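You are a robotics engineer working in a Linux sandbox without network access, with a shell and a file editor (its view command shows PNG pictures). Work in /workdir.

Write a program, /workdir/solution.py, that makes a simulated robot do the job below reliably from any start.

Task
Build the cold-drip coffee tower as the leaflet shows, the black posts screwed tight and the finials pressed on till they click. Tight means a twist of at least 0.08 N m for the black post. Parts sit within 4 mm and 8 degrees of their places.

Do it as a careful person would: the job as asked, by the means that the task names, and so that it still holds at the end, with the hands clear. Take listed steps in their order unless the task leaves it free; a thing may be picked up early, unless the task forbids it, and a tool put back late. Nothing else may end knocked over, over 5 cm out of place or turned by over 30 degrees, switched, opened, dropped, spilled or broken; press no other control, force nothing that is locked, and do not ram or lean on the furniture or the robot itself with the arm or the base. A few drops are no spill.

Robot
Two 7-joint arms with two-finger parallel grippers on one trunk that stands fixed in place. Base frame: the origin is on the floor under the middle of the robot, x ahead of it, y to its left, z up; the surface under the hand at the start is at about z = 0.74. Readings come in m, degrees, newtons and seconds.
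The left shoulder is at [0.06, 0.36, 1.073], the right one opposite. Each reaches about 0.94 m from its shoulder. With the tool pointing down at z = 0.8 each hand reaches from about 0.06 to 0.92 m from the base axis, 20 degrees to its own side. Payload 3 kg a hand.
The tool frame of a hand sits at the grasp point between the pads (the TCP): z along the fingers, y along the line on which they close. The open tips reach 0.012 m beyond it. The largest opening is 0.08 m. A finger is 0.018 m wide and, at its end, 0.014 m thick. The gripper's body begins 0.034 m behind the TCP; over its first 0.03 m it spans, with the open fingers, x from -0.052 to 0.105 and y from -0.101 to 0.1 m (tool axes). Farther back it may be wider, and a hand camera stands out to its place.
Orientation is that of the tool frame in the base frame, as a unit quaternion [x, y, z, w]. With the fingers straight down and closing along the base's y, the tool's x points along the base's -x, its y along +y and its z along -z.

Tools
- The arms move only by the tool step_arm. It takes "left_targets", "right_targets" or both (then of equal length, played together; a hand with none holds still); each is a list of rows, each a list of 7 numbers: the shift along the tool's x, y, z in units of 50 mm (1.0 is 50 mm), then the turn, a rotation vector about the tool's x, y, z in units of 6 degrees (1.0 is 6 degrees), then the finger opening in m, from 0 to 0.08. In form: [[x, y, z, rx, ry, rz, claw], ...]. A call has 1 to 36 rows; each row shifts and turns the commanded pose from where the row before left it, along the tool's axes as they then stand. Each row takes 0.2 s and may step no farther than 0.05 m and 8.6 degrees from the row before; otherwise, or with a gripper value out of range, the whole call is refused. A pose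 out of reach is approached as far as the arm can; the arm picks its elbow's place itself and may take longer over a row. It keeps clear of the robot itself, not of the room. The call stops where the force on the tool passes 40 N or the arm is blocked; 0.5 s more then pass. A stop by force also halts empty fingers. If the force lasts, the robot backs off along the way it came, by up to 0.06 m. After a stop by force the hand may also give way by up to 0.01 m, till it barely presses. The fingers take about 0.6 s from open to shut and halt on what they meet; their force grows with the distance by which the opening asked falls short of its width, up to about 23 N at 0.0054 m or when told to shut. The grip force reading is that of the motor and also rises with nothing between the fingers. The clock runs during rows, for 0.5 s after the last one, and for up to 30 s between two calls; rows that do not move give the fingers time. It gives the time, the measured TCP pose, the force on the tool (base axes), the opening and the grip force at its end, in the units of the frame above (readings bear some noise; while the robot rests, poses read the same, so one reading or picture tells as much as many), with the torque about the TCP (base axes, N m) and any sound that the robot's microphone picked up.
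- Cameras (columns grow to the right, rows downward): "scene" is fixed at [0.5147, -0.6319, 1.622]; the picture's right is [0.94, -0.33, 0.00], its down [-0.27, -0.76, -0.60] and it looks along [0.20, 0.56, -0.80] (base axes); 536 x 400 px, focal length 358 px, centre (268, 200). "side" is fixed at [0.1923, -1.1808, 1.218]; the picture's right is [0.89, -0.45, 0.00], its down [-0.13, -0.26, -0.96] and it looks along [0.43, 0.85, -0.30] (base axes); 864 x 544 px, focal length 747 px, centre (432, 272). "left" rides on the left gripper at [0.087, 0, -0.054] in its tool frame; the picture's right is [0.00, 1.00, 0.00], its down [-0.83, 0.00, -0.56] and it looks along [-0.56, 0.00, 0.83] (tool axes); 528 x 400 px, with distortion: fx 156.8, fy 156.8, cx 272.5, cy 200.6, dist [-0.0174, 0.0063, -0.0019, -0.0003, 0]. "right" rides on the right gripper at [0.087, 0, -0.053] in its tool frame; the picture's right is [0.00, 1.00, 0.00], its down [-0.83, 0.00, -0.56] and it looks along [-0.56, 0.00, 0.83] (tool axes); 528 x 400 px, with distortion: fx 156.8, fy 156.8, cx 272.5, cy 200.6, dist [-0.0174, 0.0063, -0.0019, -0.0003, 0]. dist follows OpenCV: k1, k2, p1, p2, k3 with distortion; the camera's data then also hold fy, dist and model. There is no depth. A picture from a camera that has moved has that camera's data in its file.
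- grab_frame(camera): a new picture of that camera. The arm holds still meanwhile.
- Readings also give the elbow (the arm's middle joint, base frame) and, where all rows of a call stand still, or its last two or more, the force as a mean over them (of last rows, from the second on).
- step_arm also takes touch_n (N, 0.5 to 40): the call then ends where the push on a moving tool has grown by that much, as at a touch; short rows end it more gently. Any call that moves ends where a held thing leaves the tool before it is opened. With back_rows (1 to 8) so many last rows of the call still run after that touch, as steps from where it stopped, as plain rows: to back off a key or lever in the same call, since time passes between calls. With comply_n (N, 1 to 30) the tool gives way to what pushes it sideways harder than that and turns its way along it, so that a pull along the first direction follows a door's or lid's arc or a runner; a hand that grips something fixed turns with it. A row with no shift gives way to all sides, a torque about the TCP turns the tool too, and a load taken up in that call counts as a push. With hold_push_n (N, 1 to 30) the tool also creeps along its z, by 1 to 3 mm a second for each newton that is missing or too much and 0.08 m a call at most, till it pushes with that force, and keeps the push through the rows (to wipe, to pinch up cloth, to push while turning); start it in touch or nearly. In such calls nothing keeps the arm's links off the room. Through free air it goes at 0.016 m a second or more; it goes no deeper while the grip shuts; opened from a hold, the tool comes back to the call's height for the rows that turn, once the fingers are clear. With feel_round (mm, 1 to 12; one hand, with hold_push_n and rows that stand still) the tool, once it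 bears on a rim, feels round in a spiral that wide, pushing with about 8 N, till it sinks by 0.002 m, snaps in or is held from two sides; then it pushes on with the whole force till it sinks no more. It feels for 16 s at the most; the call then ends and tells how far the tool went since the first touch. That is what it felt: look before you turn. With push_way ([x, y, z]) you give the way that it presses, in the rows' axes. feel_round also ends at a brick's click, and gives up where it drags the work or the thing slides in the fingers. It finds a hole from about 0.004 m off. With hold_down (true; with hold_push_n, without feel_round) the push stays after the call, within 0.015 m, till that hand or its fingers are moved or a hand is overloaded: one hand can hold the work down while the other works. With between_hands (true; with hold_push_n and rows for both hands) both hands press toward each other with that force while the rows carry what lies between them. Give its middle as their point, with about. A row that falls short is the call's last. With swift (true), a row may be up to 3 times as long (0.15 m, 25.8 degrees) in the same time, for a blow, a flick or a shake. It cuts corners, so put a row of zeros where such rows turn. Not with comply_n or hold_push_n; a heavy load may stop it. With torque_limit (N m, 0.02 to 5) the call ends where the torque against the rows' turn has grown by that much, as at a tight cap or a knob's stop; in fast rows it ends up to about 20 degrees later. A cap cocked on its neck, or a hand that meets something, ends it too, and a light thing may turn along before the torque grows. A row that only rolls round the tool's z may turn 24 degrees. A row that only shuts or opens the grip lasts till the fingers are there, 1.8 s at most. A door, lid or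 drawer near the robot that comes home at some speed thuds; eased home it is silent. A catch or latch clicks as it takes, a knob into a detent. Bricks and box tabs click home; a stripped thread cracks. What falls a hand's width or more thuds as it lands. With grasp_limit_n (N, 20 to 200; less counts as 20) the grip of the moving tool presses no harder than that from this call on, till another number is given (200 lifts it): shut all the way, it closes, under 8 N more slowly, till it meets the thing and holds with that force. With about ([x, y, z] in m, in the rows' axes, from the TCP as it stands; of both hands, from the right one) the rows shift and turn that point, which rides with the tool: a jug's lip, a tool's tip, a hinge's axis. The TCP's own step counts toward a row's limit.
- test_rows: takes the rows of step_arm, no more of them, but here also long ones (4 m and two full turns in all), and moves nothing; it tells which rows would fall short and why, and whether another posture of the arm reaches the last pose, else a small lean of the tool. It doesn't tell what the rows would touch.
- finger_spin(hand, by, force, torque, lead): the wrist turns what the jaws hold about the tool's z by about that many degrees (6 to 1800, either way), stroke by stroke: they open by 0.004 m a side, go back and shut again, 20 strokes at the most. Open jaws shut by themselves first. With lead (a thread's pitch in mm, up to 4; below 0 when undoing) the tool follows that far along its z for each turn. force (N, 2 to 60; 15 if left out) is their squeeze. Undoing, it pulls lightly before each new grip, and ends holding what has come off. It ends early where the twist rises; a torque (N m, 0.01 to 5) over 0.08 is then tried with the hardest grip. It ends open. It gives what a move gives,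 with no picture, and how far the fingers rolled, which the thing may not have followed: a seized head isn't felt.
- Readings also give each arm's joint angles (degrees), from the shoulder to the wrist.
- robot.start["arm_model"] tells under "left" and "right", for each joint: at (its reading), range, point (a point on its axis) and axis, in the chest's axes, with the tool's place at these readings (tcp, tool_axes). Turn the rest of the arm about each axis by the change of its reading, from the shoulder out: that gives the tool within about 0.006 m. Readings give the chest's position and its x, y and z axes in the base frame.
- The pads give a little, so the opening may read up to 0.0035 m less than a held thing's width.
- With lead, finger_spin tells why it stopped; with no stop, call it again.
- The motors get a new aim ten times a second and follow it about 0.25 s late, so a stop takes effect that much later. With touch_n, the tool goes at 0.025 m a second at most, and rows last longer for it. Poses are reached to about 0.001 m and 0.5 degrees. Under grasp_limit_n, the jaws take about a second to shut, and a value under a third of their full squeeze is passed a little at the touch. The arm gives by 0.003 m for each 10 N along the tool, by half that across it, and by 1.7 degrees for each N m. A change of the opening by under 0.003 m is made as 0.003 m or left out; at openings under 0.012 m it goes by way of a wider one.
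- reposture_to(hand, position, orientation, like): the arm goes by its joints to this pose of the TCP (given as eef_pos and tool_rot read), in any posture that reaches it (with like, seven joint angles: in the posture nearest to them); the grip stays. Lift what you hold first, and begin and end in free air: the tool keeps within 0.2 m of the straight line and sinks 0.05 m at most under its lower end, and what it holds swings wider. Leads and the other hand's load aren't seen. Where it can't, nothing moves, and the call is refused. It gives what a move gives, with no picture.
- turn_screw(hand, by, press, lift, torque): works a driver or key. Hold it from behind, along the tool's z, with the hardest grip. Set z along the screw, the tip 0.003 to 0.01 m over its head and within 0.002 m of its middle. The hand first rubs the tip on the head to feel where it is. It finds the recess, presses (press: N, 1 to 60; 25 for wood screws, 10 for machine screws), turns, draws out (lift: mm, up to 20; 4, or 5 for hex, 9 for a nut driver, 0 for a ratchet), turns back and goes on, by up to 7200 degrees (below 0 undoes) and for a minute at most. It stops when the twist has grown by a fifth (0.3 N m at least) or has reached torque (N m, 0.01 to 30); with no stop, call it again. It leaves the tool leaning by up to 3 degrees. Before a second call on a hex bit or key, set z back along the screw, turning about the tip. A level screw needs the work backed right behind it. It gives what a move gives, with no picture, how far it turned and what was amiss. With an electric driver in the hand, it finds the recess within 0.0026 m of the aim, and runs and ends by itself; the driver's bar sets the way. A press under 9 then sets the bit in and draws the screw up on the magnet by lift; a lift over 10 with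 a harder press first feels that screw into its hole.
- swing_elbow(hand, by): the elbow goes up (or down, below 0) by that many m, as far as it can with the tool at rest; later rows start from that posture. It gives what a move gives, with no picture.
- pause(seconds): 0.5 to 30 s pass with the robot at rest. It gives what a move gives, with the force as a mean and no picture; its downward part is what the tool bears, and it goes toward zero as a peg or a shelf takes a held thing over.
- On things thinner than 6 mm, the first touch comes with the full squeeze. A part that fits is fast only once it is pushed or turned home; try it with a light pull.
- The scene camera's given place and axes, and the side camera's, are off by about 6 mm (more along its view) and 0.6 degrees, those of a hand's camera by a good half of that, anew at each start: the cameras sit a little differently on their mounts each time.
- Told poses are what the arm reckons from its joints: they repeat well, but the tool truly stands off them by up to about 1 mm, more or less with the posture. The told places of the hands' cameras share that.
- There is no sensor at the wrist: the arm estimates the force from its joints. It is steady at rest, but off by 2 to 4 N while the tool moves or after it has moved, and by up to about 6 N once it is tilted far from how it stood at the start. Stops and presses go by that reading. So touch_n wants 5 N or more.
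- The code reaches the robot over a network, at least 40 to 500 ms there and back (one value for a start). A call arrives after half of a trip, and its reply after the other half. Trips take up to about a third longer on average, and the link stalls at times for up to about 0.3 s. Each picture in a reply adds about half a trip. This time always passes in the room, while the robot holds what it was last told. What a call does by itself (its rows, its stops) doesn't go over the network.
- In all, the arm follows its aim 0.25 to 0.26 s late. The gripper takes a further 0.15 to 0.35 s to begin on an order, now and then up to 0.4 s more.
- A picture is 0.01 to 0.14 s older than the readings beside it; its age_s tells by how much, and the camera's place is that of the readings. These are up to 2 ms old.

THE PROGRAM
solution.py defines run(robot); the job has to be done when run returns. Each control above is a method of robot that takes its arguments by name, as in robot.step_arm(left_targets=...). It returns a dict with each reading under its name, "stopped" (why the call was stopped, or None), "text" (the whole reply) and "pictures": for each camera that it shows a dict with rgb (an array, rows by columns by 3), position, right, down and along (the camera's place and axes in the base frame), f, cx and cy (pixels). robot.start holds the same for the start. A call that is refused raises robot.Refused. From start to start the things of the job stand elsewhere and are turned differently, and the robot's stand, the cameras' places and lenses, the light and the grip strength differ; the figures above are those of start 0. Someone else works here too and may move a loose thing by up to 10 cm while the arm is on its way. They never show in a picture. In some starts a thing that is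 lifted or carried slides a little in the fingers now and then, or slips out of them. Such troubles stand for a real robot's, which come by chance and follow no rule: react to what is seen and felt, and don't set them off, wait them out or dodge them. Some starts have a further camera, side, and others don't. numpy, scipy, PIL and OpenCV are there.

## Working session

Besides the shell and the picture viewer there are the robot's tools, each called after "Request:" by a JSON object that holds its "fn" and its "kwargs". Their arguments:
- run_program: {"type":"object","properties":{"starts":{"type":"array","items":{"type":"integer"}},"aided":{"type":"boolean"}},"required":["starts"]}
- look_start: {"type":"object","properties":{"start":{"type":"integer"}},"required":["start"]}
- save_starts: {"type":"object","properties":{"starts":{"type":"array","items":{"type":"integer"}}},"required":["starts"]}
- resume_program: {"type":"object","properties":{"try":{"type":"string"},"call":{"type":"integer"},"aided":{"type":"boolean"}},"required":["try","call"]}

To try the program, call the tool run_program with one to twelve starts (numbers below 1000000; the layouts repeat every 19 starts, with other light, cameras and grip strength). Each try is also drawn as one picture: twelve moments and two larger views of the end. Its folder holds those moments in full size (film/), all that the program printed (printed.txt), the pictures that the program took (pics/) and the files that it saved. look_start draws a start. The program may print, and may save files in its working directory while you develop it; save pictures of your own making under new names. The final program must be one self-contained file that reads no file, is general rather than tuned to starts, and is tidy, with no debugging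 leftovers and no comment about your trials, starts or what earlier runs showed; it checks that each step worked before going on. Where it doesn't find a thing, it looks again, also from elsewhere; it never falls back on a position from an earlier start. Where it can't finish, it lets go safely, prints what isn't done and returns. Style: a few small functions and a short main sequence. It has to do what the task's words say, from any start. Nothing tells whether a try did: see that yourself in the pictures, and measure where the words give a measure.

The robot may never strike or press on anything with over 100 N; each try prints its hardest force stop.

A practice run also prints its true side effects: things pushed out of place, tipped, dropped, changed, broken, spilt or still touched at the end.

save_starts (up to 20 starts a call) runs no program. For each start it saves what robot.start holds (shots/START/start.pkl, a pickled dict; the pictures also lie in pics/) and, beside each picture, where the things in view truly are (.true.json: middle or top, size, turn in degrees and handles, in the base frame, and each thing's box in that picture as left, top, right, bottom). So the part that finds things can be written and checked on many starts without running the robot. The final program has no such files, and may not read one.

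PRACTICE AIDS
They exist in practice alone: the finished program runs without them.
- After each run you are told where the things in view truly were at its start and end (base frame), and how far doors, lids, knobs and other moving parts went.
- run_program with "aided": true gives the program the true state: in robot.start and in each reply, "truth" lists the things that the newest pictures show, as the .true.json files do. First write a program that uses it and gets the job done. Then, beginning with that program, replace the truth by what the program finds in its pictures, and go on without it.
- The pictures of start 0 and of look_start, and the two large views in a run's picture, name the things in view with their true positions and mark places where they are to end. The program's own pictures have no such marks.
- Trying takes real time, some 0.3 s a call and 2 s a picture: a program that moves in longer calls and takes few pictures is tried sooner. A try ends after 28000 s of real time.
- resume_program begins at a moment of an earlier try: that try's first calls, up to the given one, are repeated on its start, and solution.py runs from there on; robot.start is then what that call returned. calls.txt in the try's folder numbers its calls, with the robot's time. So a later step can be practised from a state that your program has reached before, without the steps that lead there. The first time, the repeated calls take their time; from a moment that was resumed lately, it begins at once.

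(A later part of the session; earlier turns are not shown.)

```bash
cd /workdir; cat src/c_vision.py src/e_hand.py; cat src/zdev.py
```

```text
# ---------------------------------------------------------------- pictures and fitting

Fit = namedtuple('Fit', 'pose support camera')
FAINTLY, CLEARLY, SURELY = 0.35, 0.42, 0.49


def sample(image, uv):
    flat = uv.reshape(-1, uv.shape[-2], 2).astype(np.float32)
    values = cv2.remap(image, flat, None, cv2.INTER_LINEAR, borderMode=cv2.BORDER_REPLICATE)
    return values.reshape(uv.shape[:-1] + image.shape[2:])


def fill(mask, uv, value):
    """Paints the convex hull of these pixels, and gives its corners."""
    corners = cv2.convexHull(np.round(uv.clip(-5000, 5000)).astype(np.int32))
    cv2.fillConvexPoly(mask, corners, value)
    return corners


def told_camera(picture):
    return Pose(picture['position'], np.array([picture['right'], picture['down'], picture['along']]).T)


def finger_hulls(opening):
    """Point sets, in the tool's axes, that enclose the fingers."""
    hulls = []
    for side in (-1, 1):
        for levels in (((0.0125, 0.0095, 0, 0.014), (-0.010, 0.0100, 0, 0.016)),
                       ((-0.010, 0.0100, 0, 0.016), (-0.045, 0.0125, 0, 0.028))):
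            hulls.append(np.array([(x, side * (opening / 2 + y), z) for z, half, *span in levels
                                   for x in (-half, half) for y in span]))
    return hulls


class View:
    """A hand camera's picture, balanced so that the table is grey, with the gripper masked out."""

    def __init__(self, picture, camera, tool, opening):
        self.picture, self.camera, self.tool = picture, camera, tool
        rgb = picture['rgb'].astype(np.float32)
        self.free = np.zeros(rgb.shape[:2], np.uint8)
        self.free[2:int(0.8 * len(rgb)), 2:-2] = 1
        self.cover([tool.apply(hull) for hull in finger_hulls(opening)])
        pixels = rgb[::3, ::3][self.free[::3, ::3] > 0]
        light = pixels.mean(1)
        plain = pixels[(light > np.percentile(light, 50)) & (np.ptp(pixels, axis=1) < 0.25 * light)]
        self.white = np.median(plain if len(plain) > 200 else pixels, 0).clip(20)

    @property
    def rgb(self):
        return self.picture['rgb'].astype(np.float32) / self.white

    @cached_property
    def tones(self):
        """Brightness and two colour differences, in proportion to the light."""
        red, green, blue = cv2.split(self.rgb ** 2)
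        return cv2.merge([(red + green + blue) / 3, 1.3 * (red - blue), 1.3 * (green - blue)])

    @cached_property
    def grain(self):
        """The direction of the edges at each pixel, as a vector at twice the angle."""
        smooth = cv2.GaussianBlur(self.tones, (0, 0), 0.7)
        slope = cv2.Sobel(smooth, -1, 1, 0, scale=1 / 8) + 1j * cv2.Sobel(smooth, -1, 0, 1, scale=1 / 8)
        level = np.sqrt(cv2.GaussianBlur(self.tones[..., 0], (0, 0), 2.5) + 0.003)
        doubled = np.sum(slope ** 2, 2) / (np.sum(np.abs(slope) ** 2, 2) + (0.05 * level * (level + 0.12)) ** 2)
        return cv2.GaussianBlur(cv2.merge([doubled.real, doubled.imag]), (0, 0), 0.6) * self.free[..., None]

    def cover(self, hulls):
        """Masks what lies behind the convex hulls of these point sets."""
        for hull in hulls:
            cv2.polylines(self.free, [fill(self.free, self.project(hull), 0)], True, 0, 3)

    def project(self, points, camera=None):
        camera, lens = camera or self.camera, self.picture
        local = (points - camera.p) @ camera.R
        depth = np.maximum(local[..., 2], 1e-3)
        x, y = (local[..., 0] / depth).clip(-4, 4), (local[..., 1] / depth).clip(-4, 4)
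        k1, k2, p1, p2, k3 = lens.get('dist', np.zeros(5))
        r = np.minimum(x * x + y * y, 5)
        gain = 1 + r * (k1 + r * (k2 + r * k3))
        u = x * gain + 2 * p1 * x * y + p2 * (r + 2 * x * x)
        v = y * gain + 2 * p2 * x * y + p1 * (r + 2 * y * y)
        return np.stack([u * lens['f'] + lens['cx'], v * lens.get('fy', lens['f']) + lens['cy']], -1)

    def sees(self, uv):
        u = np.clip(uv[..., 0] + 0.5, 0, self.free.shape[1] - 1).astype(int)
        v = np.clip(uv[..., 1] + 0.5, 0, self.free.shape[0] - 1).astype(int)
        return self.free[v, u] > 0

    def edges(self, uv, normals, dark_line, reach):
        """For each point, the offset along its normal of the best edge within reach, and its strength."""
        steps = np.arange(-reach - 2.5, reach + 2.6, 0.5)
        across = uv[:, None] + steps[:, None] * normals[:, None]
        along = (normals[:, ::-1] * [1, -1])[:, None]
        tones = sum(sample(self.tones, across + shift * along) for shift in (-1, 0, 1)) / 3
        slope = np.linalg.norm(ndimage.gaussian_filter1d(tones, 1.4, axis=1, order=1), axis=2) * 2
        trough = ndimage.gaussian_filter1d(tones[..., 0], 2.2, axis=1, order=2) * 8
        level = np.sqrt(ndimage.gaussian_filter1d(tones[..., 0], 5, axis=1) + 0.003)
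        level *= 2 * (level + 0.12)
        strength = np.where(dark_line[:, None], trough, slope)
        left, middle, right = strength[:, :-2], strength[:, 1:-1], strength[:, 2:]
        peaks = (middle >= left) & (middle > right) & (np.abs(steps[1:-1]) <= reach)
        contrast = np.where(peaks & self.sees(across[:, 1:-1]), middle / level[:, 1:-1], 0).clip(0)
        best = np.argmax(np.sqrt(contrast) * np.exp(-0.7 * (steps[1:-1] / reach) ** 2), 1)
        pick = np.arange(len(uv)), best
        bend = np.minimum(left[pick] - 2 * middle[pick] + right[pick], -1e-9)
        return steps[1:-1][best] + np.clip(0.25 * (left[pick] - right[pick]) / bend, -0.5, 0.5), contrast[pick]


Trace = namedtuple('Trace', 'points uv normals dark_line say')


def trace(shape, pose, view, camera):
    """The outline's points that the camera sees. say weighs them so that all directions count alike."""
    outline = shape.outline(pose.inverse().apply(camera.p))
    uv = view.project(pose.apply(outline.points), camera)
    seen = view.sees(uv)
    outline, uv = chosen(outline, seen), uv[seen]
    normals = (view.project(pose.apply(outline.points + 1e-4 * outline.tangents), camera) - uv)[:, ::-1] * [1, -1]
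    normals /= np.linalg.norm(normals, axis=1, keepdims=True) + 1e-12
    say = np.sum(normals @ np.linalg.inv(normals.T @ normals + np.eye(2)) * normals, 1)
    return Trace(outline.points, uv, normals, outline.dark_line, say * len(uv) / (say.sum() + 1e-9))


def fit(shape, pose, views, play, reaches=(3, 2, 2), pivot=None, camera_play=np.zeros(6)):
    """Moves a shape onto its edges in the views.

    play tells how far the pose may be off, along and about the level axes of a pivot (0 locks an axis),
    and camera_play the same for the camera's mount. support is the share of the outline that was found.
    """
    pivot = pivot or upright(pose.apply(UP * shape.height / 2), pose.yaw)
    on_pivot, scale = pivot.inverse() @ pose, np.r_[play, camera_play]
    loose = np.flatnonzero(scale)
    state, support = np.zeros(len(loose)), 0.0

    def placed(values):
        change = np.zeros(12)
        change[loose] = values * scale[loose]
        return pivot.nudged(change[:6]) @ on_pivot, Pose([0, 0, 0]).nudged(change[6:])

    def misses(values, traces):
        now, mount = placed(values)
        return np.concatenate([np.sum((view.project(now.apply(t.points), view.camera @ mount) - t.uv) * t.normals, 1)
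                               for view, t in traces])

    for reach in reaches:
        now, mount = placed(state)
        traces = [(view, t) for view in views if len((t := trace(shape, now, view, view.camera @ mount)).uv) > 9]
        if not traces:
            return Fit(now, 0.0, mount)
        offset, contrast = np.hstack([view.edges(t.uv, t.normals, t.dark_line, reach) for view, t in traces])
        weight = np.clip((contrast - 0.02) / 0.06, 0, 1)
        slope = np.array([misses(state + 1e-3 * axis, traces) / 1e-3 for axis in np.eye(len(loose))])
        slope, step = slope.reshape(len(loose), len(offset)).T, np.zeros(len(loose))
        for tolerance in np.geomspace(reach, 0.2 * reach, 6):
            trust = weight / (1 + ((slope @ step - offset) / tolerance) ** 2) ** 2
            step = np.linalg.solve(slope.T * trust @ slope + np.eye(len(loose)), slope.T * trust @ offset - state)
        state = state + step
        support = np.average(weight * np.exp(-0.5 * ((slope @ step - offset) / 0.7) ** 2),
                             weights=np.concatenate([t.say for _, t in traces]))
    now, mount = placed(state)
    return Fit(now, float(support), mount)


def scan(shape, pose, views, shifts):
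    """For each shift of the pose, how well the outline runs along edges in the views."""
    total, count = np.zeros(len(shifts)), 1
    for view in views:
        whole = trace(shape, pose, view, view.camera)
        points, _, normals, _, say = (column[::1 + len(column) // 120] for column in whole)
        if len(points):
            grain = sample(view.grain, view.project(pose.apply(points) + shifts[:, None]))
            doubled = say * (normals @ [1, 1j]) ** 2
            total += grain[..., 0] @ doubled.real + grain[..., 1] @ doubled.imag
            count += say.sum()
    return total / count


def best_fit(results):
    return max(results, key=lambda result: result.support)


def likelier(expected, other):
    """The fit at the expected place, unless the other one is clearly better."""
    return other if other.support > max(CLEARLY, expected.support + 0.15) else expected


def locate(shape, poses, shifts, views, play, pivot=None):
    """The best of a few fits that begin at the likeliest of these poses and shifts."""
    scores = np.array([scan(shape, pose, views, shifts) for pose in poses])
    results = []
    for _ in range(3):
        which, where = np.unravel_index(np.argmax(scores), scores.shape)
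        results.append(fit(shape, poses[which].shifted(shifts[where]), views, play, pivot=pivot))
        scores[which, np.linalg.norm(shifts - shifts[where], axis=1) < 0.003] = -1
    return best_fit(results)


# ---------------------------------------------------------------- the arms

OPEN = 0.08
FLANGE, WRIST_OFFSET, UPPER_ARM, FOREARM = 0.207, 0.088, 0.3266, 0.3928
REST_JOINTS = [0, 11, 0, 70, 0, 100, 0]


class Trouble(Exception):
    """A step went wrong and may be tried again."""


class Stuck(Exception):
    """The job cannot go on."""


@dataclass
class Load:
    """What a hand holds: its pose in the tool's axes, now and at first, where the tool took it, whether it
    stood there, and its width between the fingers."""
    kind: str
    pose: Pose
    gripped: Pose
    taken: Pose
    stood: bool
    width: float


def tool_pose(point, yaw, pitch=0.0):
    """Fingers down, the camera behind them as seen along yaw, and the tips pitched along yaw."""
    return Pose(point, turn(UP * yaw) @ turn([0, -pitch, 0]) @ np.diag([-1.0, 1.0, -1.0]))


def eased(length):
    """The shares of a move at the ends of its rows, for a length in full steps."""
    steps = np.ones(max(1, math.ceil(length)))
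    if length > 1.5:
        steps = np.r_[0.5, steps[1:], 0.5]
    return np.cumsum(steps) / steps.sum()


class Hand:
    def __init__(self, robot, side):
        self.robot, self.side, self.sign = robot, side, 1 if side == 'left' else -1
        self.shoulder = np.add(robot.start['chest position'], [0.06, 0.36 * self.sign, 0])
        self.rest = tool_pose([0.68, 0.36, 1.2] if side == 'left' else [0.68, -0.42, 1.2], 0)
        self.mount, self.offset = Pose([0, 0, 0]), np.zeros(3)
        self.claw = OPEN
        self.load = None
        self.heard = ''
        self.failed = []
        self.read(robot.start)

    def read(self, reply):
        self.reply = reply
        self.pose = Pose(reply[f'{self.side}_eef_pos'], Rotation.from_quat(reply[f'{self.side}_tool_rot']).as_matrix())
        self.opening = reply[f'{self.side}_opening']
        self.force = np.array(reply[f'{self.side}_force'])
        self.squeeze = reply[f'{self.side}_grip_force']
        self.joints = reply[f'{self.side}_joint angles']
        self.heard += str(reply.get('heard', ''))
        return reply['stopped']

    def azimuth(self, point):
        return bearing(point - self.shoulder)

    def twist(self, pose):
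        """The angle of the last joint, which ranges from -209 to 119."""
        return wrap((pose.yaw - self.azimuth(pose.p)) * self.sign + 45) - 45

    def facing(self, point, twist):
        """The pose, fingers down, with this twist of the last joint."""
        return tool_pose(point, self.azimuth(point) + twist * self.sign)

    def wrist(self, pose):
        axis = pose.R[:, 2]
        flange = pose.p - FLANGE * axis
        return flange - WRIST_OFFSET * unit(flange - self.shoulder - (flange - self.shoulder) @ axis * axis)

    def spare_reach(self, pose):
        return UPPER_ARM + FOREARM - np.linalg.norm(self.wrist(pose) - self.shoulder)

    def bend(self, pose):
        """The angle between the forearm and the fingers."""
        line = self.wrist(pose) - self.shoulder
        span = np.linalg.norm(line)
        corner = math.acos(min(1, (FOREARM ** 2 + span ** 2 - UPPER_ARM ** 2) / (2 * FOREARM * span)))
        return math.degrees(math.acos(line @ pose.R[:, 2] / span) - corner) - 12

    def reaches(self, pose):
        return (self.spare_reach(pose) > 0.002 and -197 < self.twist(pose) < 107
                and self.bend(pose) > 0 and pose.lean > 127)

    def drawn_in(self, pose):
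        """The pose, drawn toward the shoulder till it is within reach."""
        while self.spare_reach(pose) < 0.004:
            pose = pose.shifted(-0.003 * heading(self.azimuth(pose.p)))
        return pose

    def turning(self, start, end):
        """The angle from start to end, the way round that the wrist can go, and the attitude after a share of it.
        A standing load is spun about the vertical; else the tool rolls about its own axis, which spares the elbow."""
        spin = (self.twist(end) - self.twist(start)) * self.sign + wrap(self.azimuth(end.p) - self.azimuth(start.p))
        if self.load and self.load.stood:
            first, then = UP * spin, turn_of(turn(-UP * spin) @ end.R @ start.R.T)
        else:
            then = -start.R[:, 2] * spin
            first = turn_of(end.R @ start.R.T @ turn(-then))
        return np.linalg.norm(first + then), lambda share: turn(first * share) @ turn(then * share) @ start.R

    def between(self, start, end, step):
        """The poses of the rows from start to end."""
        angle, attitude = self.turning(start, end)
        length = max(np.linalg.norm(end.p - start.p) / step, angle / 7.8)
        return [Pose(start.p + share * (end.p - start.p), attitude(share)) for share in eased(length)]

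    def move(self, *stations, step=0.045, **options):
        """Goes through the poses and tells why it was stopped, if it was. With the fingers at a slant the left
        elbow may drift toward the wall, so it is watched and swung back up."""
        path = [self.pose]
        for station in stations:
            path += self.between(path[-1], station, step)
        steps = [before.inverse() @ after for before, after in zip(path, path[1:])]
        steps = [s for s in steps[:-1] if np.linalg.norm(s.p) + np.linalg.norm(turn_of(s.R)) > 1e-6] + steps[-1:]
        rows = [[*map(float, s.p / 0.05), *map(float, turn_of(s.R) / 6), float(self.claw)] for s in steps]
        watch = self.side == 'left' and not options and min(pose.lean for pose in path) < 160
        batch = 7 if watch else 36
        for first in range(0, len(rows), batch):
            stopped = self.read(self.robot.step_arm(**{f'{self.side}_targets': rows[first:first + batch]}, **options))
            if stopped:
                return stopped
            if watch and self.reply['left_elbow'][1] > 0.385 and self.joints[2] > 15:
                self.read(self.robot.swing_elbow(hand='left', by=0.1))
        return None

    def go(self, *stations, step=0.045):
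        """Moves through free air and makes sure of arriving."""
        for _ in range(3):
            if self.move(*stations, step=step):
                break
            miss = self.pose.inverse() @ stations[-1]
            if np.linalg.norm(miss.p) < 0.002 and miss.lean < 1 and abs(miss.yaw) < 1:
                return
            if np.linalg.norm(self.force) > 12:
                break
            stations = stations[-1:]
        self.check_load()
        self.failed.append(stations[-1])
        raise Trouble(f'the {self.side} arm does not get to {stations[-1].p.round(3)}')

    def check_load(self):
        """Shuts fingers that have gone slack, and makes sure that they still hold the part as they took it."""
        if self.load and self.squeeze < 5:
            self.grip(0)
        if self.load and self.opening < self.load.width - 0.003:
            raise Trouble(f'the {self.load.kind} has slipped in the fingers')

    def straighten(self):
        """Brings the elbow back up, in the rest pose."""
        orientation = Rotation.from_matrix(self.rest.R).as_quat()
        self.read(self.robot.reposture_to(hand=self.side, position=self.rest.p.tolist(),
                                          orientation=orientation.tolist(), like=REST_JOINTS))

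    def unwind(self, opening):
        """Opens the fingers and rolls them back about their axis if the last joint is far round."""
        if self.joints[6] < -90:
            self.grip(opening)
            rows = [[0.0] * 5 + [-3.0, self.claw]] * round(-self.joints[6] / 18)
            self.read(self.robot.step_arm(**{f'{self.side}_targets': rows}))

    def screw(self, opening):
        """Screws for a minute at most, and tells whether the twist has risen to tight."""
        self.unwind(opening)
        stopped = self.read(self.robot.finger_spin(hand=self.side, by=1800, force=20, torque=0.12, lead=1))
        self.unwind(opening)
        return 'torque' in str(stopped)

    def rise(self, by):
        self.move(self.drawn_in(self.pose.shifted(UP * by)))

    def grip(self, opening):
        self.claw = float(np.clip(opening, 0, OPEN))
        self.read(self.robot.step_arm(**{f'{self.side}_targets': [[0.0] * 6 + [self.claw]]}))

    def camera(self, picture):
        return told_camera(picture).shifted(-self.offset) @ self.mount

    def look(self):
        picture = self.robot.grab_frame(camera=self.side)['pictures'][self.side]
        return View(picture, self.camera(picture), self.pose, self.opening)


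# ================================================================ development harness
import sys, pickle, time, traceback
np.set_printoptions(precision=1, suppress=True, linewidth=200)
NAME={'tower base':'base','three-armed shelf':'shelf','brass finial':'finial','ceramic filter':'filter','sprinkler plate':'sprinkler','flask lid':'lid','drip needle':'needle','small carafe':'carafe','grounds cup':'cup','water flask':'flask','black post':'black post','brass post':'brass post'}
REC={'pics':[],'fits':[],'truth':[],'states':{},'arms':[]}
class Proxy:
    def __init__(s,r): s.r=r; s.start=r.start; s.Refused=r.Refused; s.n=0; s.truth=r.start.get('truth',[]); s.clock=0
    def __getattr__(s,name):
        def call(**kw):
            rep=getattr(s.r,name)(**kw); s.n+=1; s.clock=rep.get('clock',s.clock)
            if 'truth' in rep: s.truth=rep['truth'] if isinstance(rep['truth'],list) else rep['truth'].get('things',[])
            if name=='grab_frame':
                s.clock=s.clock
                REC['pics'].append(dict(rep['pictures'][kw['camera']],rgb=cv2.imencode('.png',np.asarray(rep['pictures'][kw['camera']]['rgb']))[1],call=s.n,side=kw['camera'],truth=s.truth)); rep['pictures'][kw['camera']]['no']=len(REC['pics'])-1
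            else:
                REC['arms'].append((s.n,s.clock,name,*[np.r_[rep[a+'_eef_pos'],rep[a+'_tool_rot'],rep[a+'_elbow'],rep[a+'_joint angles'],rep[a+'_force'],rep[a+'_ft_torque'],rep[a+'_opening'],rep[a+'_grip_force']] for a in('left','right')]))
                extra={k:v for k,v in rep.items() if not k.startswith(('left','right','chest')) and k not in('text','clock','pictures','truth','stopped','taken','stops so far') and not k.startswith('stopped in')}
                why=rep['stopped']
                if why and 'as much as was asked' in why: why='T'
                if why or extra: print('   #%d %.0fs'%(s.n,s.clock),name,(why or '')[:150],extra)
            return rep
        return call
def tpose(t):
    p=np.array([*t['centre'][:2],t['foot_top_z'][0]]); k=NAME[t['name']]
    if k=='shelf': p-=0.016*heading(t['yaw']+90)
    return upright(p,t['yaw']+90)
def vs_truth(kind,pose):
    c=[t for t in PX.truth if NAME.get(t['name'])==kind]
    if not c: return ''
    t=min(c,key=lambda t:np.linalg.norm(t['centre']-middle(kind,pose))); q=tpose(t)
    if t['tilt']>5 or pose.lean>5:
        e=middle(kind,pose)-t['centre']
        return 'miderr %s lean %.0f true %s'%(e*1e3,pose.lean,t['tilt']) if np.linalg.norm(e)<.06 else 'lean %.0f'%pose.lean
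    if np.linalg.norm(q.p-pose.p)>0.04: return ''
    return 'err %s tilt %s'%((pose.p-q.p)*1e3,t['tilt'])+(' yaw %.1f'%wrap(pose.yaw-q.yaw,120) if kind in('base','shelf') else '')
_view=View.__init__
def _vinit(s,picture,camera,tool,opening):
    _view(s,picture,camera,tool,opening); REC['pics'][picture['no']].update(tool=(tool.p,tool.R),open=opening,camera=(camera.p,camera.R))
View.__init__=_vinit
def note(tag,kind,*a):
    h='#%d %.0fs %s %s'%(PX.n,PX.clock,tag,kind)
    if a and isinstance(a[0],Fit):
        d=a[1].inverse()@a[0].pose; REC['fits'].append((len(REC['pics'])-1,tag,kind,(a[1].p,a[1].R),(a[0].pose.p,a[0].pose.R),a[0].support))
        print(h,'pic',len(REC['pics'])-1,'sup %.2f'%a[0].support,'moved',(a[0].pose.p-a[1].p)*1e3,turn_of(d.R),vs_truth(kind,a[2] if len(a)>2 else a[0].pose))
    elif a and isinstance(a[0],Hand):
        hd=a[0]; print(h,'f',hd.force,'open %.1f'%(hd.opening*1e3),'height %.1f'%(a[1]*1e3))
    elif a and isinstance(a[0],Plan):
        p=a[0]; print('=====',h,'cost %.2f'%p.cost,p.hand and p.hand.side,*(('take',p.take.p*1e3,'yaw %.0f pitch %.0f'%(p.take.yaw,180-p.take.lean),'put',p.put.p*1e3,'yaw %.0f pitch %.0f'%(p.put.yaw,180-p.put.lean)) if p.take and p.put else ()))
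    elif a and isinstance(a[0],Bench):
        b=a[0]; REC['states']['survey']=dict(edges=b.edges,parts=[(p.kind,p.pose.p,p.pose.R) for p in [b.base]+b.parts]); print(h,np.array(b.edges)*1e3,[(hd.mount.p*1e3,turn_of(hd.mount.R),hd.offset*1e3) for hd in (b.left,b.right)])
        for p in [b.base]+b.parts: print('     ',p.kind,p.pose.p*1e3,'%.0f'%p.pose.yaw,vs_truth(p.kind,p.pose))
    else: print(h,*a)
_run=run
def run(robot):
    global PX
    out=sys.stdout; sys.stdout=open('log.txt','w',buffering=1); PX=Proxy(robot); t0=time.time()
    try: _run(PX)
    except Exception: traceback.print_exc(file=sys.stdout); print('FAILED',traceback.format_exc().split('\n')[-2][:150],file=out)
    finally:
        print('wall %.0f sim %.0f calls %d'%(time.time()-t0,PX.clock,PX.n))
        import resource; print('peak MB',resource.getrusage(0).ru_maxrss//1024)
        pickle.dump(REC,open('rec.pkl','wb')); sys.stdout=out
_install=install
def install(bench,number):
    REC['states'][number,PX.n]=dict(edges=bench.edges,walls=bench.walls,fixtures=bench.fixtures,built=len(bench.built),parts=[(p.kind,p.pose.p,p.pose.R) for p in [bench.base]+bench.parts])
    try: return _install(bench,number)
    except Stuck:
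        REC['states']['stuck']=dict(edges=bench.edges,walls=bench.walls,fixtures=bench.fixtures,built=len(bench.built),parts=[(p.kind,p.pose.p,p.pose.R) for p in [bench.base]+bench.parts]); raise
```

```bash
cd /workdir; cat replay.py t81.py t82.py t83.py fake.py build.sh final.py lastn.py; ls states | tr '\n' ' '
```

```text
# offline survey from a clean run's saved pictures: B=surveyed('026_start700020')
import sol,glob,json,pickle
from sol import *
from PIL import Image
np.set_printoptions(precision=1,suppress=True,linewidth=200)
def pics(run):
    out=[]
    for p in sorted(glob.glob(f'runs/{run}/pics/*.png')):
        n=p.split('/')[-1]
        if n.startswith('000'): continue
        j=json.load(open(p[:-3]+'json')); j={k:np.array(v) if isinstance(v,list) else v for k,v in j.items()}
        j['rgb']=np.array(Image.open(p).convert('RGB')); j['name']=n; out.append(j)
    return out
class Replay:
    Refused=KeyboardInterrupt
    def __init__(s,run):
        s.start=pickle.load(open('shots/0/start.pkl','rb')); s.rep=dict(s.start,stopped=None); s.pics=pics(run); s.i=0
    def step_arm(s,**kw):
        k=[k for k in kw if k.endswith('targets')][0]; side=k.split('_')[0]
        P=Pose(s.rep[side+'_eef_pos'],Rotation.from_quat(s.rep[side+'_tool_rot']).as_matrix())
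        for r in kw[k]: P=P@Pose(np.array(r[:3])*.05,turn(np.array(r[3:6])*6))
        s.rep=dict(s.rep,**{side+'_eef_pos':P.p,side+'_tool_rot':Rotation.from_matrix(P.R).as_quat()}); return s.rep
    def grab_frame(s,camera):
        p=s.pics[s.i]; s.i+=1; assert camera in p['name'],p['name']; return {'pictures':{camera:p}}
def note(tag,kind,*a):
    if a and isinstance(a[0],Fit): print(tag,kind,'sup %.2f'%a[0].support,a[0].pose.p*1e3,'lean %.0f yaw %.0f'%(a[0].pose.lean,a[0].pose.yaw))
    elif a and isinstance(a[0],Plan): print(tag,kind,'cost %.2f'%a[0].cost)
sol.note=note
def surveyed(run):
    import os
    f=f'states/{run}.pkl'; R=Replay(run); B=Bench(R)
    if not os.path.exists(f):
        survey(B); pickle.dump((R.i,[(p.kind,p.pose) for p in [B.base]+B.parts],B.edges,B.walls,B.fixtures,B.lost,[(h.mount,h.offset) for h in B.hands]),open(f,'wb'))
    R.i,th,B.edges,B.walls,B.fixtures,B.lost,m=pickle.load(open(f,'rb')); B.base,*B.parts=[Part(*t) for t in th]
    for h,(a,b) in zip(B.hands,m): h.mount,h.offset=a,b
    return B
def view(B,name,opening=.08):
    p=[p for p in B.robot.pics if p['name'].startswith(name)][0]; h=B.left if 'left' in p['name'] else B.right
    c=told_camera(p).shifted(-h.offset); nom=Pose([.087,0,-.0535],np.array([[0,1,0],[-.8277,0,-.5612],[-.5612,0,.8277]]).T)
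    return View(p,h.camera(p),c@nom.inverse(),opening)
from replay import *
import sys
run=sys.argv[1]; B=surveyed(run)
n=B.robot.i; V=[view(B,p['name']) for p in B.robot.pics[:n]]
chart=Map(V,*AREA); things=[]
for kind,count in COUNTS.items():
    if kind in('black post',):
        for place,score in chart.peaks(chart.score(SIGNS[kind]),unclaimed(chart,kind,things,B.edges),count+6):
            r=measure(kind,at_height(place,TABLE+RACK*(kind in RACKED)),V,0.01); print(kind,place[:2]*1e3,'score %.2f sup %.2f'%(score,r.support),r.pose.p*1e3,[v.picture['name'][:3] for v in nearest_views(V,place+UP*.752,4)])
    things+=[(p.kind,p.pose) for p in [B.base]+B.parts if p.kind==kind]
ims=[]
for pt in([.696,.46,.8],[.443,-.572,.8]):
    row=[]
    for v in nearest_views(V,np.array(pt),4):
        u=v.project(np.array(pt)).round().astype(int); im=np.pad(v.picture['rgb'],((80,80),(80,80),(0,0)))[u[1]+20:u[1]+140,u[0]+20:u[0]+140]
        row.append(cv2.resize(im,None,fx=3,fy=3,interpolation=cv2.INTER_CUBIC))
    ims.append(np.hstack(row+[row[0]*0]*(4-len(row))))
Image.fromarray(np.vstack(ims)).save('pics/a.png')
# survey margins on saved clean runs
from replay import *
import replay,sys
sol.note=lambda *a:0
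for run in sys.argv[1:]:
    try: B=surveyed(run)
    except Exception as e: print(run,'EXC',repr(e)); continue
    V=[view(B,p['name']) for p in B.robot.pics[:B.robot.i]]
    chart=Map(V,*AREA); things=[]; out={}
    for kind,count in COUNTS.items():
        al=unclaimed(chart,kind,things,B.edges); rows=[]
        wood=chart.score([('wood',10,10,16,1.0)])
        for place,score in chart.peaks(chart.score(SIGNS[kind]),al,3*count+3):
            r=measure(kind,at_height(place,TABLE+RACK*(kind in RACKED)),V,0.01)
            ij=np.unravel_index(np.argmin(np.linalg.norm(chart.grid-place,axis=2)),wood.shape)
            rows.append((*r.pose.p[:2],score,r.support,wood[ij]))
        out[kind]=np.array(rows); things+=[(p.kind,p.pose) for p in [B.base]+B.parts if p.kind==kind]
    pickle.dump((out,[(k,p.p) for k,p in things]),open(f'states/{run}_cand.pkl','wb'))
from replay import *
import sys
def scene(run,base,names,close):
    B=surveyed(run); B.parts=[]; B.built=list(STEPS[:17]); B.base.pose=upright([*base[:2],TABLE],base[2]+90); B.lost=[]
    V=[view(B,n) for n in names]; C=[view(B,n) for n in close]
    r=locate(tower_of(B.built),[B.base.pose],grid(.006,.002),V,[.003,.003,0,0,0,3]); B.base.pose=r.pose
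    return B,V,C
CASES={'13':('026_start700013',(.601,-.105,4),['392','394','396'],['398','400']),'24':('026_start700024',(.672,-.03,-87),['494','496','498'],['500','502'])}
if __name__=='__main__':
  for c in sys.argv[1:]:
    B,V,C=scene(*CASES[c]); kind='needle'
    centre=at_height(V[1].tool.p,TABLE); chart=Map(V,centre-.22,centre+.22)
    for g in itertools.islice(search_fallen(chart,kind,B.things(),B.edges,V),1):
        r=any_pose(kind,middle(kind,g.pose),C,.024,g.pose); note('guess',kind,g); note('found',kind,r); print(middle(kind,r.pose)*1e3,top_end(kind,r.pose)*1e3)
        p=Part(kind,settled(kind,r.pose)); B.parts.append(p); pickle.dump((B.base.pose,p.pose),open(f'states/needle{c}.pkl','wb'))
        print('plan',plan_step(B,p,17).cost,'taking',taking_cost(B,p),'ways',list(ways_out(B,p)),B.walls,B.base.pose.yaw)
# kinematic dry run of the planner on known layouts, no pictures
import sol, sys, pickle, time
from dv import *
from truth import truth
np.set_printoptions(precision=0,suppress=True)
class Fake:
    Refused=KeyboardInterrupt
    def __init__(s,start):
        s.start=dict(start); s.rep=dict(start,stopped=None,left_grip_force=30,right_grip_force=30); s.t=0; s.high={}
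    def step_arm(s,touch_n=None,**kw):
        (k,rows),=kw.items(); side=k.split('_')[0]; assert 1<=len(rows)<=36
        P=Pose(s.rep[side+'_eef_pos'],Rotation.from_quat(s.rep[side+'_tool_rot']).as_matrix())
        for r in rows:
            assert np.linalg.norm(r[:3])<=1 and np.linalg.norm(r[3:6])*6<=8.6,r
            P=P@Pose(np.array(r[:3])*.05,turn(np.array(r[3:6])*6)); s.check(side,P,r[6])
        s.t+=.2*len(rows)+.8
        op=rows[-1][6] or (GRIPS[s.cur.kind].width if s.cur else 0)
        s.rep=dict(s.rep,heard='snap',**{side+'_eef_pos':P.p,side+'_tool_rot':Rotation.from_matrix(P.R).as_quat(),side+'_opening':op})
        return s.rep
    def swing_elbow(s,**kw): return s.rep
    def finger_spin(s,**kw): return dict(s.rep,stopped='torque')
    def check(s,side,P,op):
        h=getattr(s.b,side); c=clearance(h,P,s.b.room([s.cur])._replace(back=9,left=9)); lc=9
        if h.load and s.flying:
            pts=np.vstack(hulls_of(h.load.kind,P@h.load.pose))[::3]; cols=s.b.room().columns; cols=cols[cols[:,3]>s.floor+.003]
            lc=np.maximum(beside(pts,cols),pts[:,2:]-cols[:,3]).min()
        if h.spare_reach(P)<0.002 or not -200<h.twist(P)<110 or c<0.003 or lc<0.004: k=s.cur.kind if s.cur else ''; s.bad[k]=np.minimum(s.bad.get(k,99),[h.spare_reach(P)*1e3,155-abs(h.twist(P)+45),c*1e3,lc*1e3])
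_take=sol.take
def take(bench,part,plan):
    F.cur=part; F.takes=getattr(F,'takes',0)+1
    if F.takes==getattr(F,'someone',-1) and part.kind not in RACKED and standing(part.pose):
        for t in range(300):
            q=part.pose.shifted(rng.uniform(.05,.1)*heading(rng.uniform(0,360))); c=np.array(columns_of(part.kind,q))
            if (beside(c,B.room([part]).columns)-c[:,2:3]).min()>.012 and (c[:,0]-c[:,2]).min()>B.edges[0]+.01 and (c[:,0]+c[:,2]).max()<B.edges[0]+.46 and gap(q.p,B.hand_for(part.kind).shoulder)<.88:
                part.pose=q; LOG.append('[%s moved]'%part.kind); bench.lose(part,'x')
    _take(bench,part,plan)
_travel=sol.travel
def travel(bench,hand,goal):
    if hand.load: F.flying=True; F.floor=underside(hand.load.kind,hand.pose@hand.load.pose)
    t=time.process_time(); _travel(bench,hand,goal); F.flying=False; F.cpu=max(F.cpu,time.process_time()-t)
_push=sol.push_clear
def push(b,p):
    F.cur=p; _push(b,p)
sol.push_clear=push
def lower(h,tool,e): h.go(tool); return 0
def note(tag,kind,*a):
    if a and isinstance(a[0],Plan):
        p=a[0]
        if tag!='plan' or 2.2<p.cost<1e9: LOG.append('%s %s %.1f%s'%(tag,kind,p.cost,(' p%.0f'%(180-p.put.lean) if p.put else '')+(' %s%.0fmm'%(p.hand.side[0],gap(p.put.p,p.take.p)*1e3) if tag!='plan' and p.put else '')))
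class V:
    def cover(s,h): pass
sol.take=take; sol.travel=travel; sol.lower=lower; sol.note=note; Hand.look=lambda s:V()
sol.fit=lambda sh,p,*a,**k:Fit(p,1,None); sol.Map=lambda *a:0; sol.search=lambda *a:[B.base.pose]; sol.locate=lambda sh,ps,*a:Fit(ps[len(ps)//2],1,None)
def find_part(bench,kind,near):
    p=F.cur; p.move_before=None; p.moved=False; sol.look_round(bench,near,.96,3); k=p.kind
    p.pose=upright(at_height(p.pose.p,TABLE)) if standing(p.pose) else resting(k,at_height(middle(k,p.pose),TABLE),p.pose.yaw,180 if upended(p.pose) else LYING[k]); bench.parts.append(p)
sol.find_part=find_part
FRONT={0:.48,1:.49,2:.49,3:.39,4:.44,5:.38,6:.48,10:.49,11:.49,13:.38}
LEAF={0: (0.94, -0.084, 4.6), 1: (0.923, -0.114, -0.3), 2: (0.963, -0.068, -2.0), 3: (0.877, 0.006, 5.4), 4: (0.896, -0.17, 3.8), 5: (0.847, -0.078, -0.6), 6: (0.985, -0.087, 2.1), 7: (0.836, -0.049, 11.9), 8: (0.874, 0.026, -3.8), 9: (0.833, -0.078, 4.4), 10: (0.968, -0.034, 6.9), 11: (0.964, -0.063, 6.7), 13: (0.866, -0.027, -0.9), 15: (0.867, -0.016, -6.5), 12: (0.875, 0.031, 5.2), 14: (0.779, -0.128, -1.8), 16: (0.909, -0.148, 3.4), 17: (0.845, -0.081, -6.2), 18: (0.963, -0.088, -2.5)}
import os
sol.print=lambda *a:0
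def layout(i,rng):
    T=truth(i); parts=[Part(NAME[t['name']],tpose(t) if NAME[t['name']] in THREEFOLD else Pose(tpose(t).p)) for t in T]
    bl=sorted([p for p in parts if p.kind=='black post'],key=lambda p:p.pose.p[0]); parts.append(Part('black post',Pose(2*bl[1].pose.p-bl[0].pose.p)))
    front=FRONT.get(i,min(p.pose.p[0] for p in parts)-.04)
    while sum(p.kind=='finial' for p in parts)<3:
        q=np.array([front+rng.uniform(.05,.38),rng.uniform(-.55,-.05),.74])
        if all(gap(q,p.pose.p)>CORES[p.kind]+.05+.04*(p.kind=='shelf') for p in parts): parts.append(Part('finial',Pose(q)))
    return parts,front
def surveyed(l):
    import glob,os
    if os.path.exists(f'states/{l}.pkl'):
        st=pickle.load(open(f'states/{l}.pkl','rb')); return [Part(k,Pose(p,R)) for k,p,R in st['parts']],st['edges'][0]
RAD={'base':.084,'shelf':.077,'carafe':.038,'flask':.036,'cup':.029,'sprinkler':.029,'lid':.028,'filter':.02,'finial':.01,'needle':.027}
def random_layout(rng):
  while True:
    front=rng.uniform(.38,.49); b=np.array([front+rng.uniform(.2,.32),rng.uniform(-.2,.055),.74])
    parts=[Part('base',upright(b,rng.uniform(0,360)))]; c=b+[rng.uniform(-.12,.08),rng.uniform(.35,.44),.012]; R=upright(c,rng.uniform(-30,10))
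    parts+=[Part(k,Pose(R.apply([x,y,0]))) for k,y in(('brass post',-.026),('black post',.026)) for x in(-.06,0,.06)]
    for k,n in COUNTS.items():
        if k in('base','brass post','black post'): continue
        for _ in range(n):
            for t in range(200):
                y=rng.uniform(0,.3) if k=='shelf' else rng.uniform(-.29,-.15) if k=='needle' else rng.uniform(-.5,.15)
                q=np.array([b[0]+rng.uniform(-.16,.08) if k=='needle' else front+rng.uniform(.045,.42),b[1]+y,.74])
                if all(gap(q,p.pose.p)>RAD.get(p.kind,.025)+RAD[k]+.022+.02*(p.kind=='base') for p in parts) and gap(q,(.06,.36 if k=='shelf' else -.36))<(.83 if k=='shelf' else .89):
                    parts.append(Part(k,upright(q+UP*.012*(k=='needle'),rng.uniform(0,360)*(k=='shelf')))); break
    if len(parts)==19: return parts,front
def topple(B,rng,kind):
    p=B.of_kind(kind)[0]
    for t in range(500):
        q=resting(kind,at_height(p.pose.p,TABLE)+np.r_[rng.normal(0,.07,2),0],rng.uniform(0,360),180 if kind in UPENDED and rng.random()<.7 else LYING[kind]); c=np.array(columns_of(kind,q))
        if (beside(c,B.room([p]).columns)-c[:,2:3]).min()>.002 and c[:,0].min()>B.edges[0]+.01 and c[:,0].max()<B.edges[0]+.44 and c[:,1].max()<B.walls[1]-.03: p.pose=q; LOG.append('[%s falls %.0f]'%(kind,q.lean)); return
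if __name__=='__main__':
  FALL=os.environ.get('FALL')
  for i in map(int,sys.argv[1:]):
    rng=np.random.default_rng(i); LOG=[]; t0=time.time()
    parts,front=layout(i%19,rng) if i<1000 else random_layout(rng)
    if i<1000 and (st:=surveyed(i%19)): parts,front=st
    F=Fake(pickle.load(open(f'shots/{i%19}/start.pkl','rb'))); B=F.b=Bench(F); F.cur=None; F.bad={}; F.flying=False; F.cpu=0
    B.base=[p for p in parts if p.kind=='base'][0]; B.parts=[p for p in parts if p is not B.base]; B.edges=(front,min(p.pose.p[1] for p in parts)-.1,.6)
    lf=LEAF[i%19] if i<1000 else (front+.48,-.05,0); B.fixtures=holder_columns(B.things())+leaflet_columns(upright([*lf[:2],.74],lf[2])); B.walls=front+.45,max(p.pose.p[1] for p in parts)+.11
    F.someone=rng.integers(1,22) if i>=19 else -1
    fall=rng.choice([n for n,(k,_) in enumerate(STEPS) if k in (LYING if FALL=='1' else FALL.split(','))]) if FALL else -1
    try:
        for n in range(len(STEPS)):
            if n==fall: topple(B,rng,STEPS[n][0])
            sol.persist(B,sol.install,n)
            if FALL and n==fall and STEPS[n][0]!=STEPS[min(n+1,17)][0]: break
            if FALL and n<fall: LOG.clear()
        sol.withdraw(B)
    except Exception as e:
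        import traceback; LOG.append('EXC %r %s'%(e,traceback.format_exc().split('\n')[-4:-2] if not isinstance(e,Stuck) else ''))
    print(i,'%.0fs cpu%.0f/%.1f'%(F.t,time.time()-t0,F.cpu),'; '.join(LOG),F.bad or '',flush=True)
cd /workdir; cat src/[a-z]_*.py > sol.py; cat sol.py src/zdev.py > solution.py; python -m pyflakes sol.py 2>/dev/null | grep -v "'note'"; python -c "import solution"
# writes solution.py = sol.py without the logging hooks
import re,ast
lines=[l for l in open('sol.py').read().split('\n') if not re.match(r'\s*note\(.*\)\s*$',l)]
s='\n'.join(lines); assert 'note(' not in s; ast.parse(s); open('solution.py','w').write(s)
print(len(lines),'lines, longest',max(map(len,lines)))
t=ast.parse(s)
names=[n.id for n in ast.walk(t) if isinstance(n,ast.Name) and isinstance(n.ctx,ast.Load)]+[n.attr for n in ast.walk(t) if isinstance(n,ast.Attribute) and isinstance(n.ctx,ast.Load)]
for n in ast.walk(t):
    if isinstance(n,(ast.FunctionDef,ast.ClassDef)) and n.name not in names and not n.name.startswith('__'): print('unused',n.name)
    if isinstance(n,(ast.Import,ast.ImportFrom)):
        for a in n.names:
            if (a.asname or a.name) not in names: print('unused import',a.name)
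    if isinstance(n,ast.Attribute) and isinstance(n.ctx,ast.Store) and n.attr not in names: print('unused attr',n.attr)
    if isinstance(n,ast.FunctionDef):
        ld={m.id for m in ast.walk(n) if isinstance(m,ast.Name) and isinstance(m.ctx,ast.Load)}
        for m in ast.walk(n):
            v=m.id if isinstance(m,ast.Name) and isinstance(m.ctx,ast.Store) else m.arg if isinstance(m,ast.arg) else None
            if v and v not in ld and v not in('_','self'): print('unused local',n.name,v)
for n in t.body:
    if isinstance(n,ast.Assign):
        for m in ast.walk(n.targets[0]):
            if isinstance(m,ast.Name) and m.id not in names: print('unused global',m.id)
print(sorted([(n.end_lineno-n.lineno+1,n.name) for n in ast.walk(t) if isinstance(n,ast.FunctionDef)])[-10:])
import sys,glob
from PIL import Image,ImageDraw
W,H=396,300
rows=[a.split(':') for a in sys.argv[1:]]
im=Image.new('RGB',(4*W,len(rows)*H))
for r,(run,ks) in enumerate(rows):
    ps=[p for p in sorted(glob.glob(f'runs/{run}/pics/*.png'))]
    print(run,' '.join(p.split('/')[-1][:5] for p in ps[-50:]))
    for i,k in enumerate(ks.split(',')):
        f=ps[int(k)] if k[0]=='-' else [p for p in ps if p.split('/')[-1].startswith(k)][0]
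        p=Image.open(f).convert('RGB').crop((70,10,470,313)).resize((W,H),Image.LANCZOS).point(lambda v:int(255*(v/255)**0.8))
        ImageDraw.Draw(p).text((4,4),run[-6:]+' '+f.split('/')[-1],fill=(255,255,0)); im.paste(p,(i*W,r*H))
im.save('pics/a.png')
0.pkl 024_start200.pkl 024_start200_cand.pkl 024_start202.pkl 024_start202_cand.pkl 024_start204.pkl 024_start204_cand.pkl 026_start700013.pkl 026_start700020.pkl 026_start700024.pkl 1.pkl 10.pkl 11.pkl 12.pkl 13.pkl 14.pkl 15.pkl 16.pkl 17.pkl 18.pkl 2.pkl 3.pkl 4.pkl 5.pkl 6.pkl 7.pkl 8.pkl 9.pkl near0.pkl near1.pkl near10.pkl near11.pkl near12.pkl near13.pkl near14.pkl near15.pkl near16.pkl near17.pkl near18.pkl near2.pkl near3.pkl near4.pkl near5.pkl near6.pkl near7.pkl near8.pkl near9.pkl needle13.pkl needle24.pkl 
```

```bash
cd /workdir; python lastn.py 026_start700013:392,394,396,398 026_start700024:494,496,500,502 026_start700022:110,112,114,116 | cut -c1-400
```

```text
026_start700013 142_l 152_l 154_l 156_l 158_l 160_l 162_l 169_l 175_l 181_r 187_r 193_r 195_r 203_r 214_r 221_r 227_r 230_l 237_l 243_l 245_l 251_l 258_l 261_l 267_l 273_l 276_l 282_l 288_l 292_r 299_r 305_r 312_r 318_r 325_r 332_r 339_r 345_r 353_r 359_r 365_r 367_r 373_r 380_r 382_r 392_r 394_r 396_r 398_r 400_r
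026_start700024 254_r 261_r 272_r 278_r 285_r 288_l 295_l 301_l 305_l 311_l 317_l 320_l 327_l 333_l 335_l 345_l 347_l 349_l 351_l 354_l 356_l 366_l 368_l 370_l 372_l 374_l 376_l 384_l 390_l 393_r 399_r 405_r 413_r 420_r 426_r 434_r 441_r 447_r 454_r 460_r 466_r 469_r 476_r 482_r 484_r 494_r 496_r 498_r 500_r 502_r
026_start700022 169_l 171_l 173_l 177_l 179_l 181_l 183_l 185_l 190_l 192_l 195_l 198_l 200_l 202_l 205_r 208_r 210_r 215_l 218_l 222_r 224_r 226_r 228_r 231_r 234_l 236_l 242_l 244_l 247_r 249_r 251_r 254_r 256_r 258_r 262_r 264_r 266_r 269_r 271_r 273_r 275_r 279_r 282_r 284_r 286_r 288_r 290_r 292_r 294_r 296_rTraceback (most recent call last):
  File "/workdir/lastn.py", line 10, in <module>
    f=ps[int(k)] if k[0]=='-' else [p for p in ps if p.split('/')[-1].startswith(k)][0]
                                   ~~~~~~~~~~~~~~~~~~~~~~~~~~~~~~~~~~~~~~~~~~~~~~~~~^^^
IndexError: list index out of range
```

View /workdir/pics/a.png

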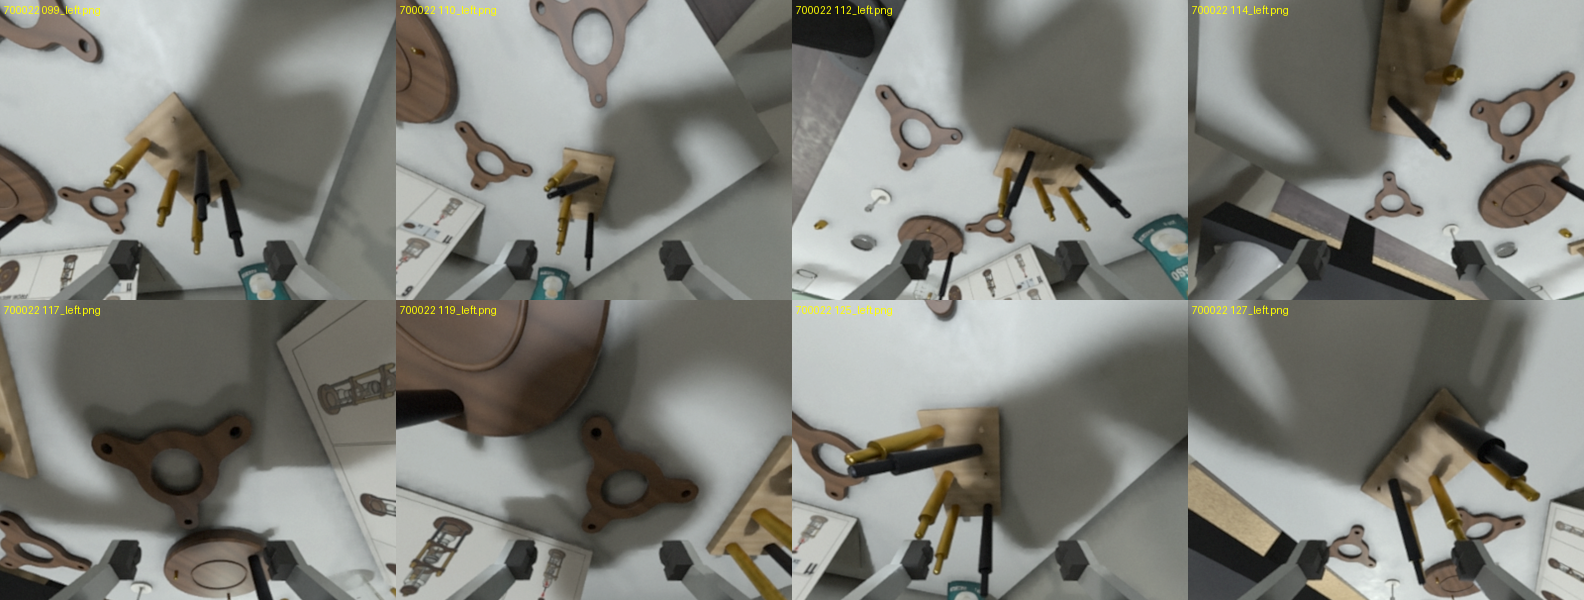

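```bash
cd /workdir; python lastn.py 026_start700013:392,394,396,398 026_start700024:494,496,500,502 > /dev/null; cat runs/026_start700013/printed.txt runs/026_start700024/printed.txt runs/026_start700022/printed.txt; ls runs/026_start700022; grep -n "" runs/026_start700022/calls.txt | sed -n 80,112p | cut -c1-220
```

```text
Trying again: the shelf has slipped in the fingers.
Trying again: the needle has slipped in the fingers.
Stopped: there is no safe way to fetch the needle. Not done: needle
Trying again: the cup has slipped in the fingers.
Trying again: the cup has to be looked at anew.
Trying again: the shelf has slipped in the fingers.
Trying again: the shelf has slipped in the fingers.
Trying again: the needle has slipped in the fingers.
Stopped: there is no way to move the needle. Not done: needle
Trying again: the black post has slipped in the fingers.
Stopped: the black post is not to be found. Not done: black post, black post, carafe, shelf, cup, filter, sprinkler, brass post, brass post, brass post, shelf, finial, finial, finial, flask, lid, needle
calls.txt
film
film.png
pics
printed.txt
solution.py
80:80 261.0 s step_arm
81:81 263.8 s step_arm
82:82 264.8 s step_arm
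83:83 266.9 s step_arm
84:84 268.5 s step_arm
85:85 269.3 s step_arm
86:86 270.5 s step_arm
87:87 271.5 s step_arm
88:88 273.8 s step_arm
89:89 273.9 s grab_frame
90:90 277.0 s step_arm
91:91 277.1 s grab_frame
92:92 280.6 s step_arm
93:93 280.7 s grab_frame
94:94 290.7 s step_arm
95:95 290.8 s grab_frame
96:96 296.2 s step_arm
97:97 296.3 s grab_frame
98:98 302.6 s step_arm
99:99 303.4 s step_arm
100:100 304.9 s reposture_to
101:101 308.1 s step_arm
102:102 308.2 s grab_frame
103:103 312.9 s step_arm
104:104 313.0 s grab_frame
105:105 318.0 s step_arm
106:106 318.1 s grab_frame
107:107 321.6 s step_arm
108:108 321.7 s grab_frame
109:109 324.8 s step_arm
110:110 324.9 s grab_frame
111:111 335.9 s step_arm
112:112 337.5 s reposture_to
```

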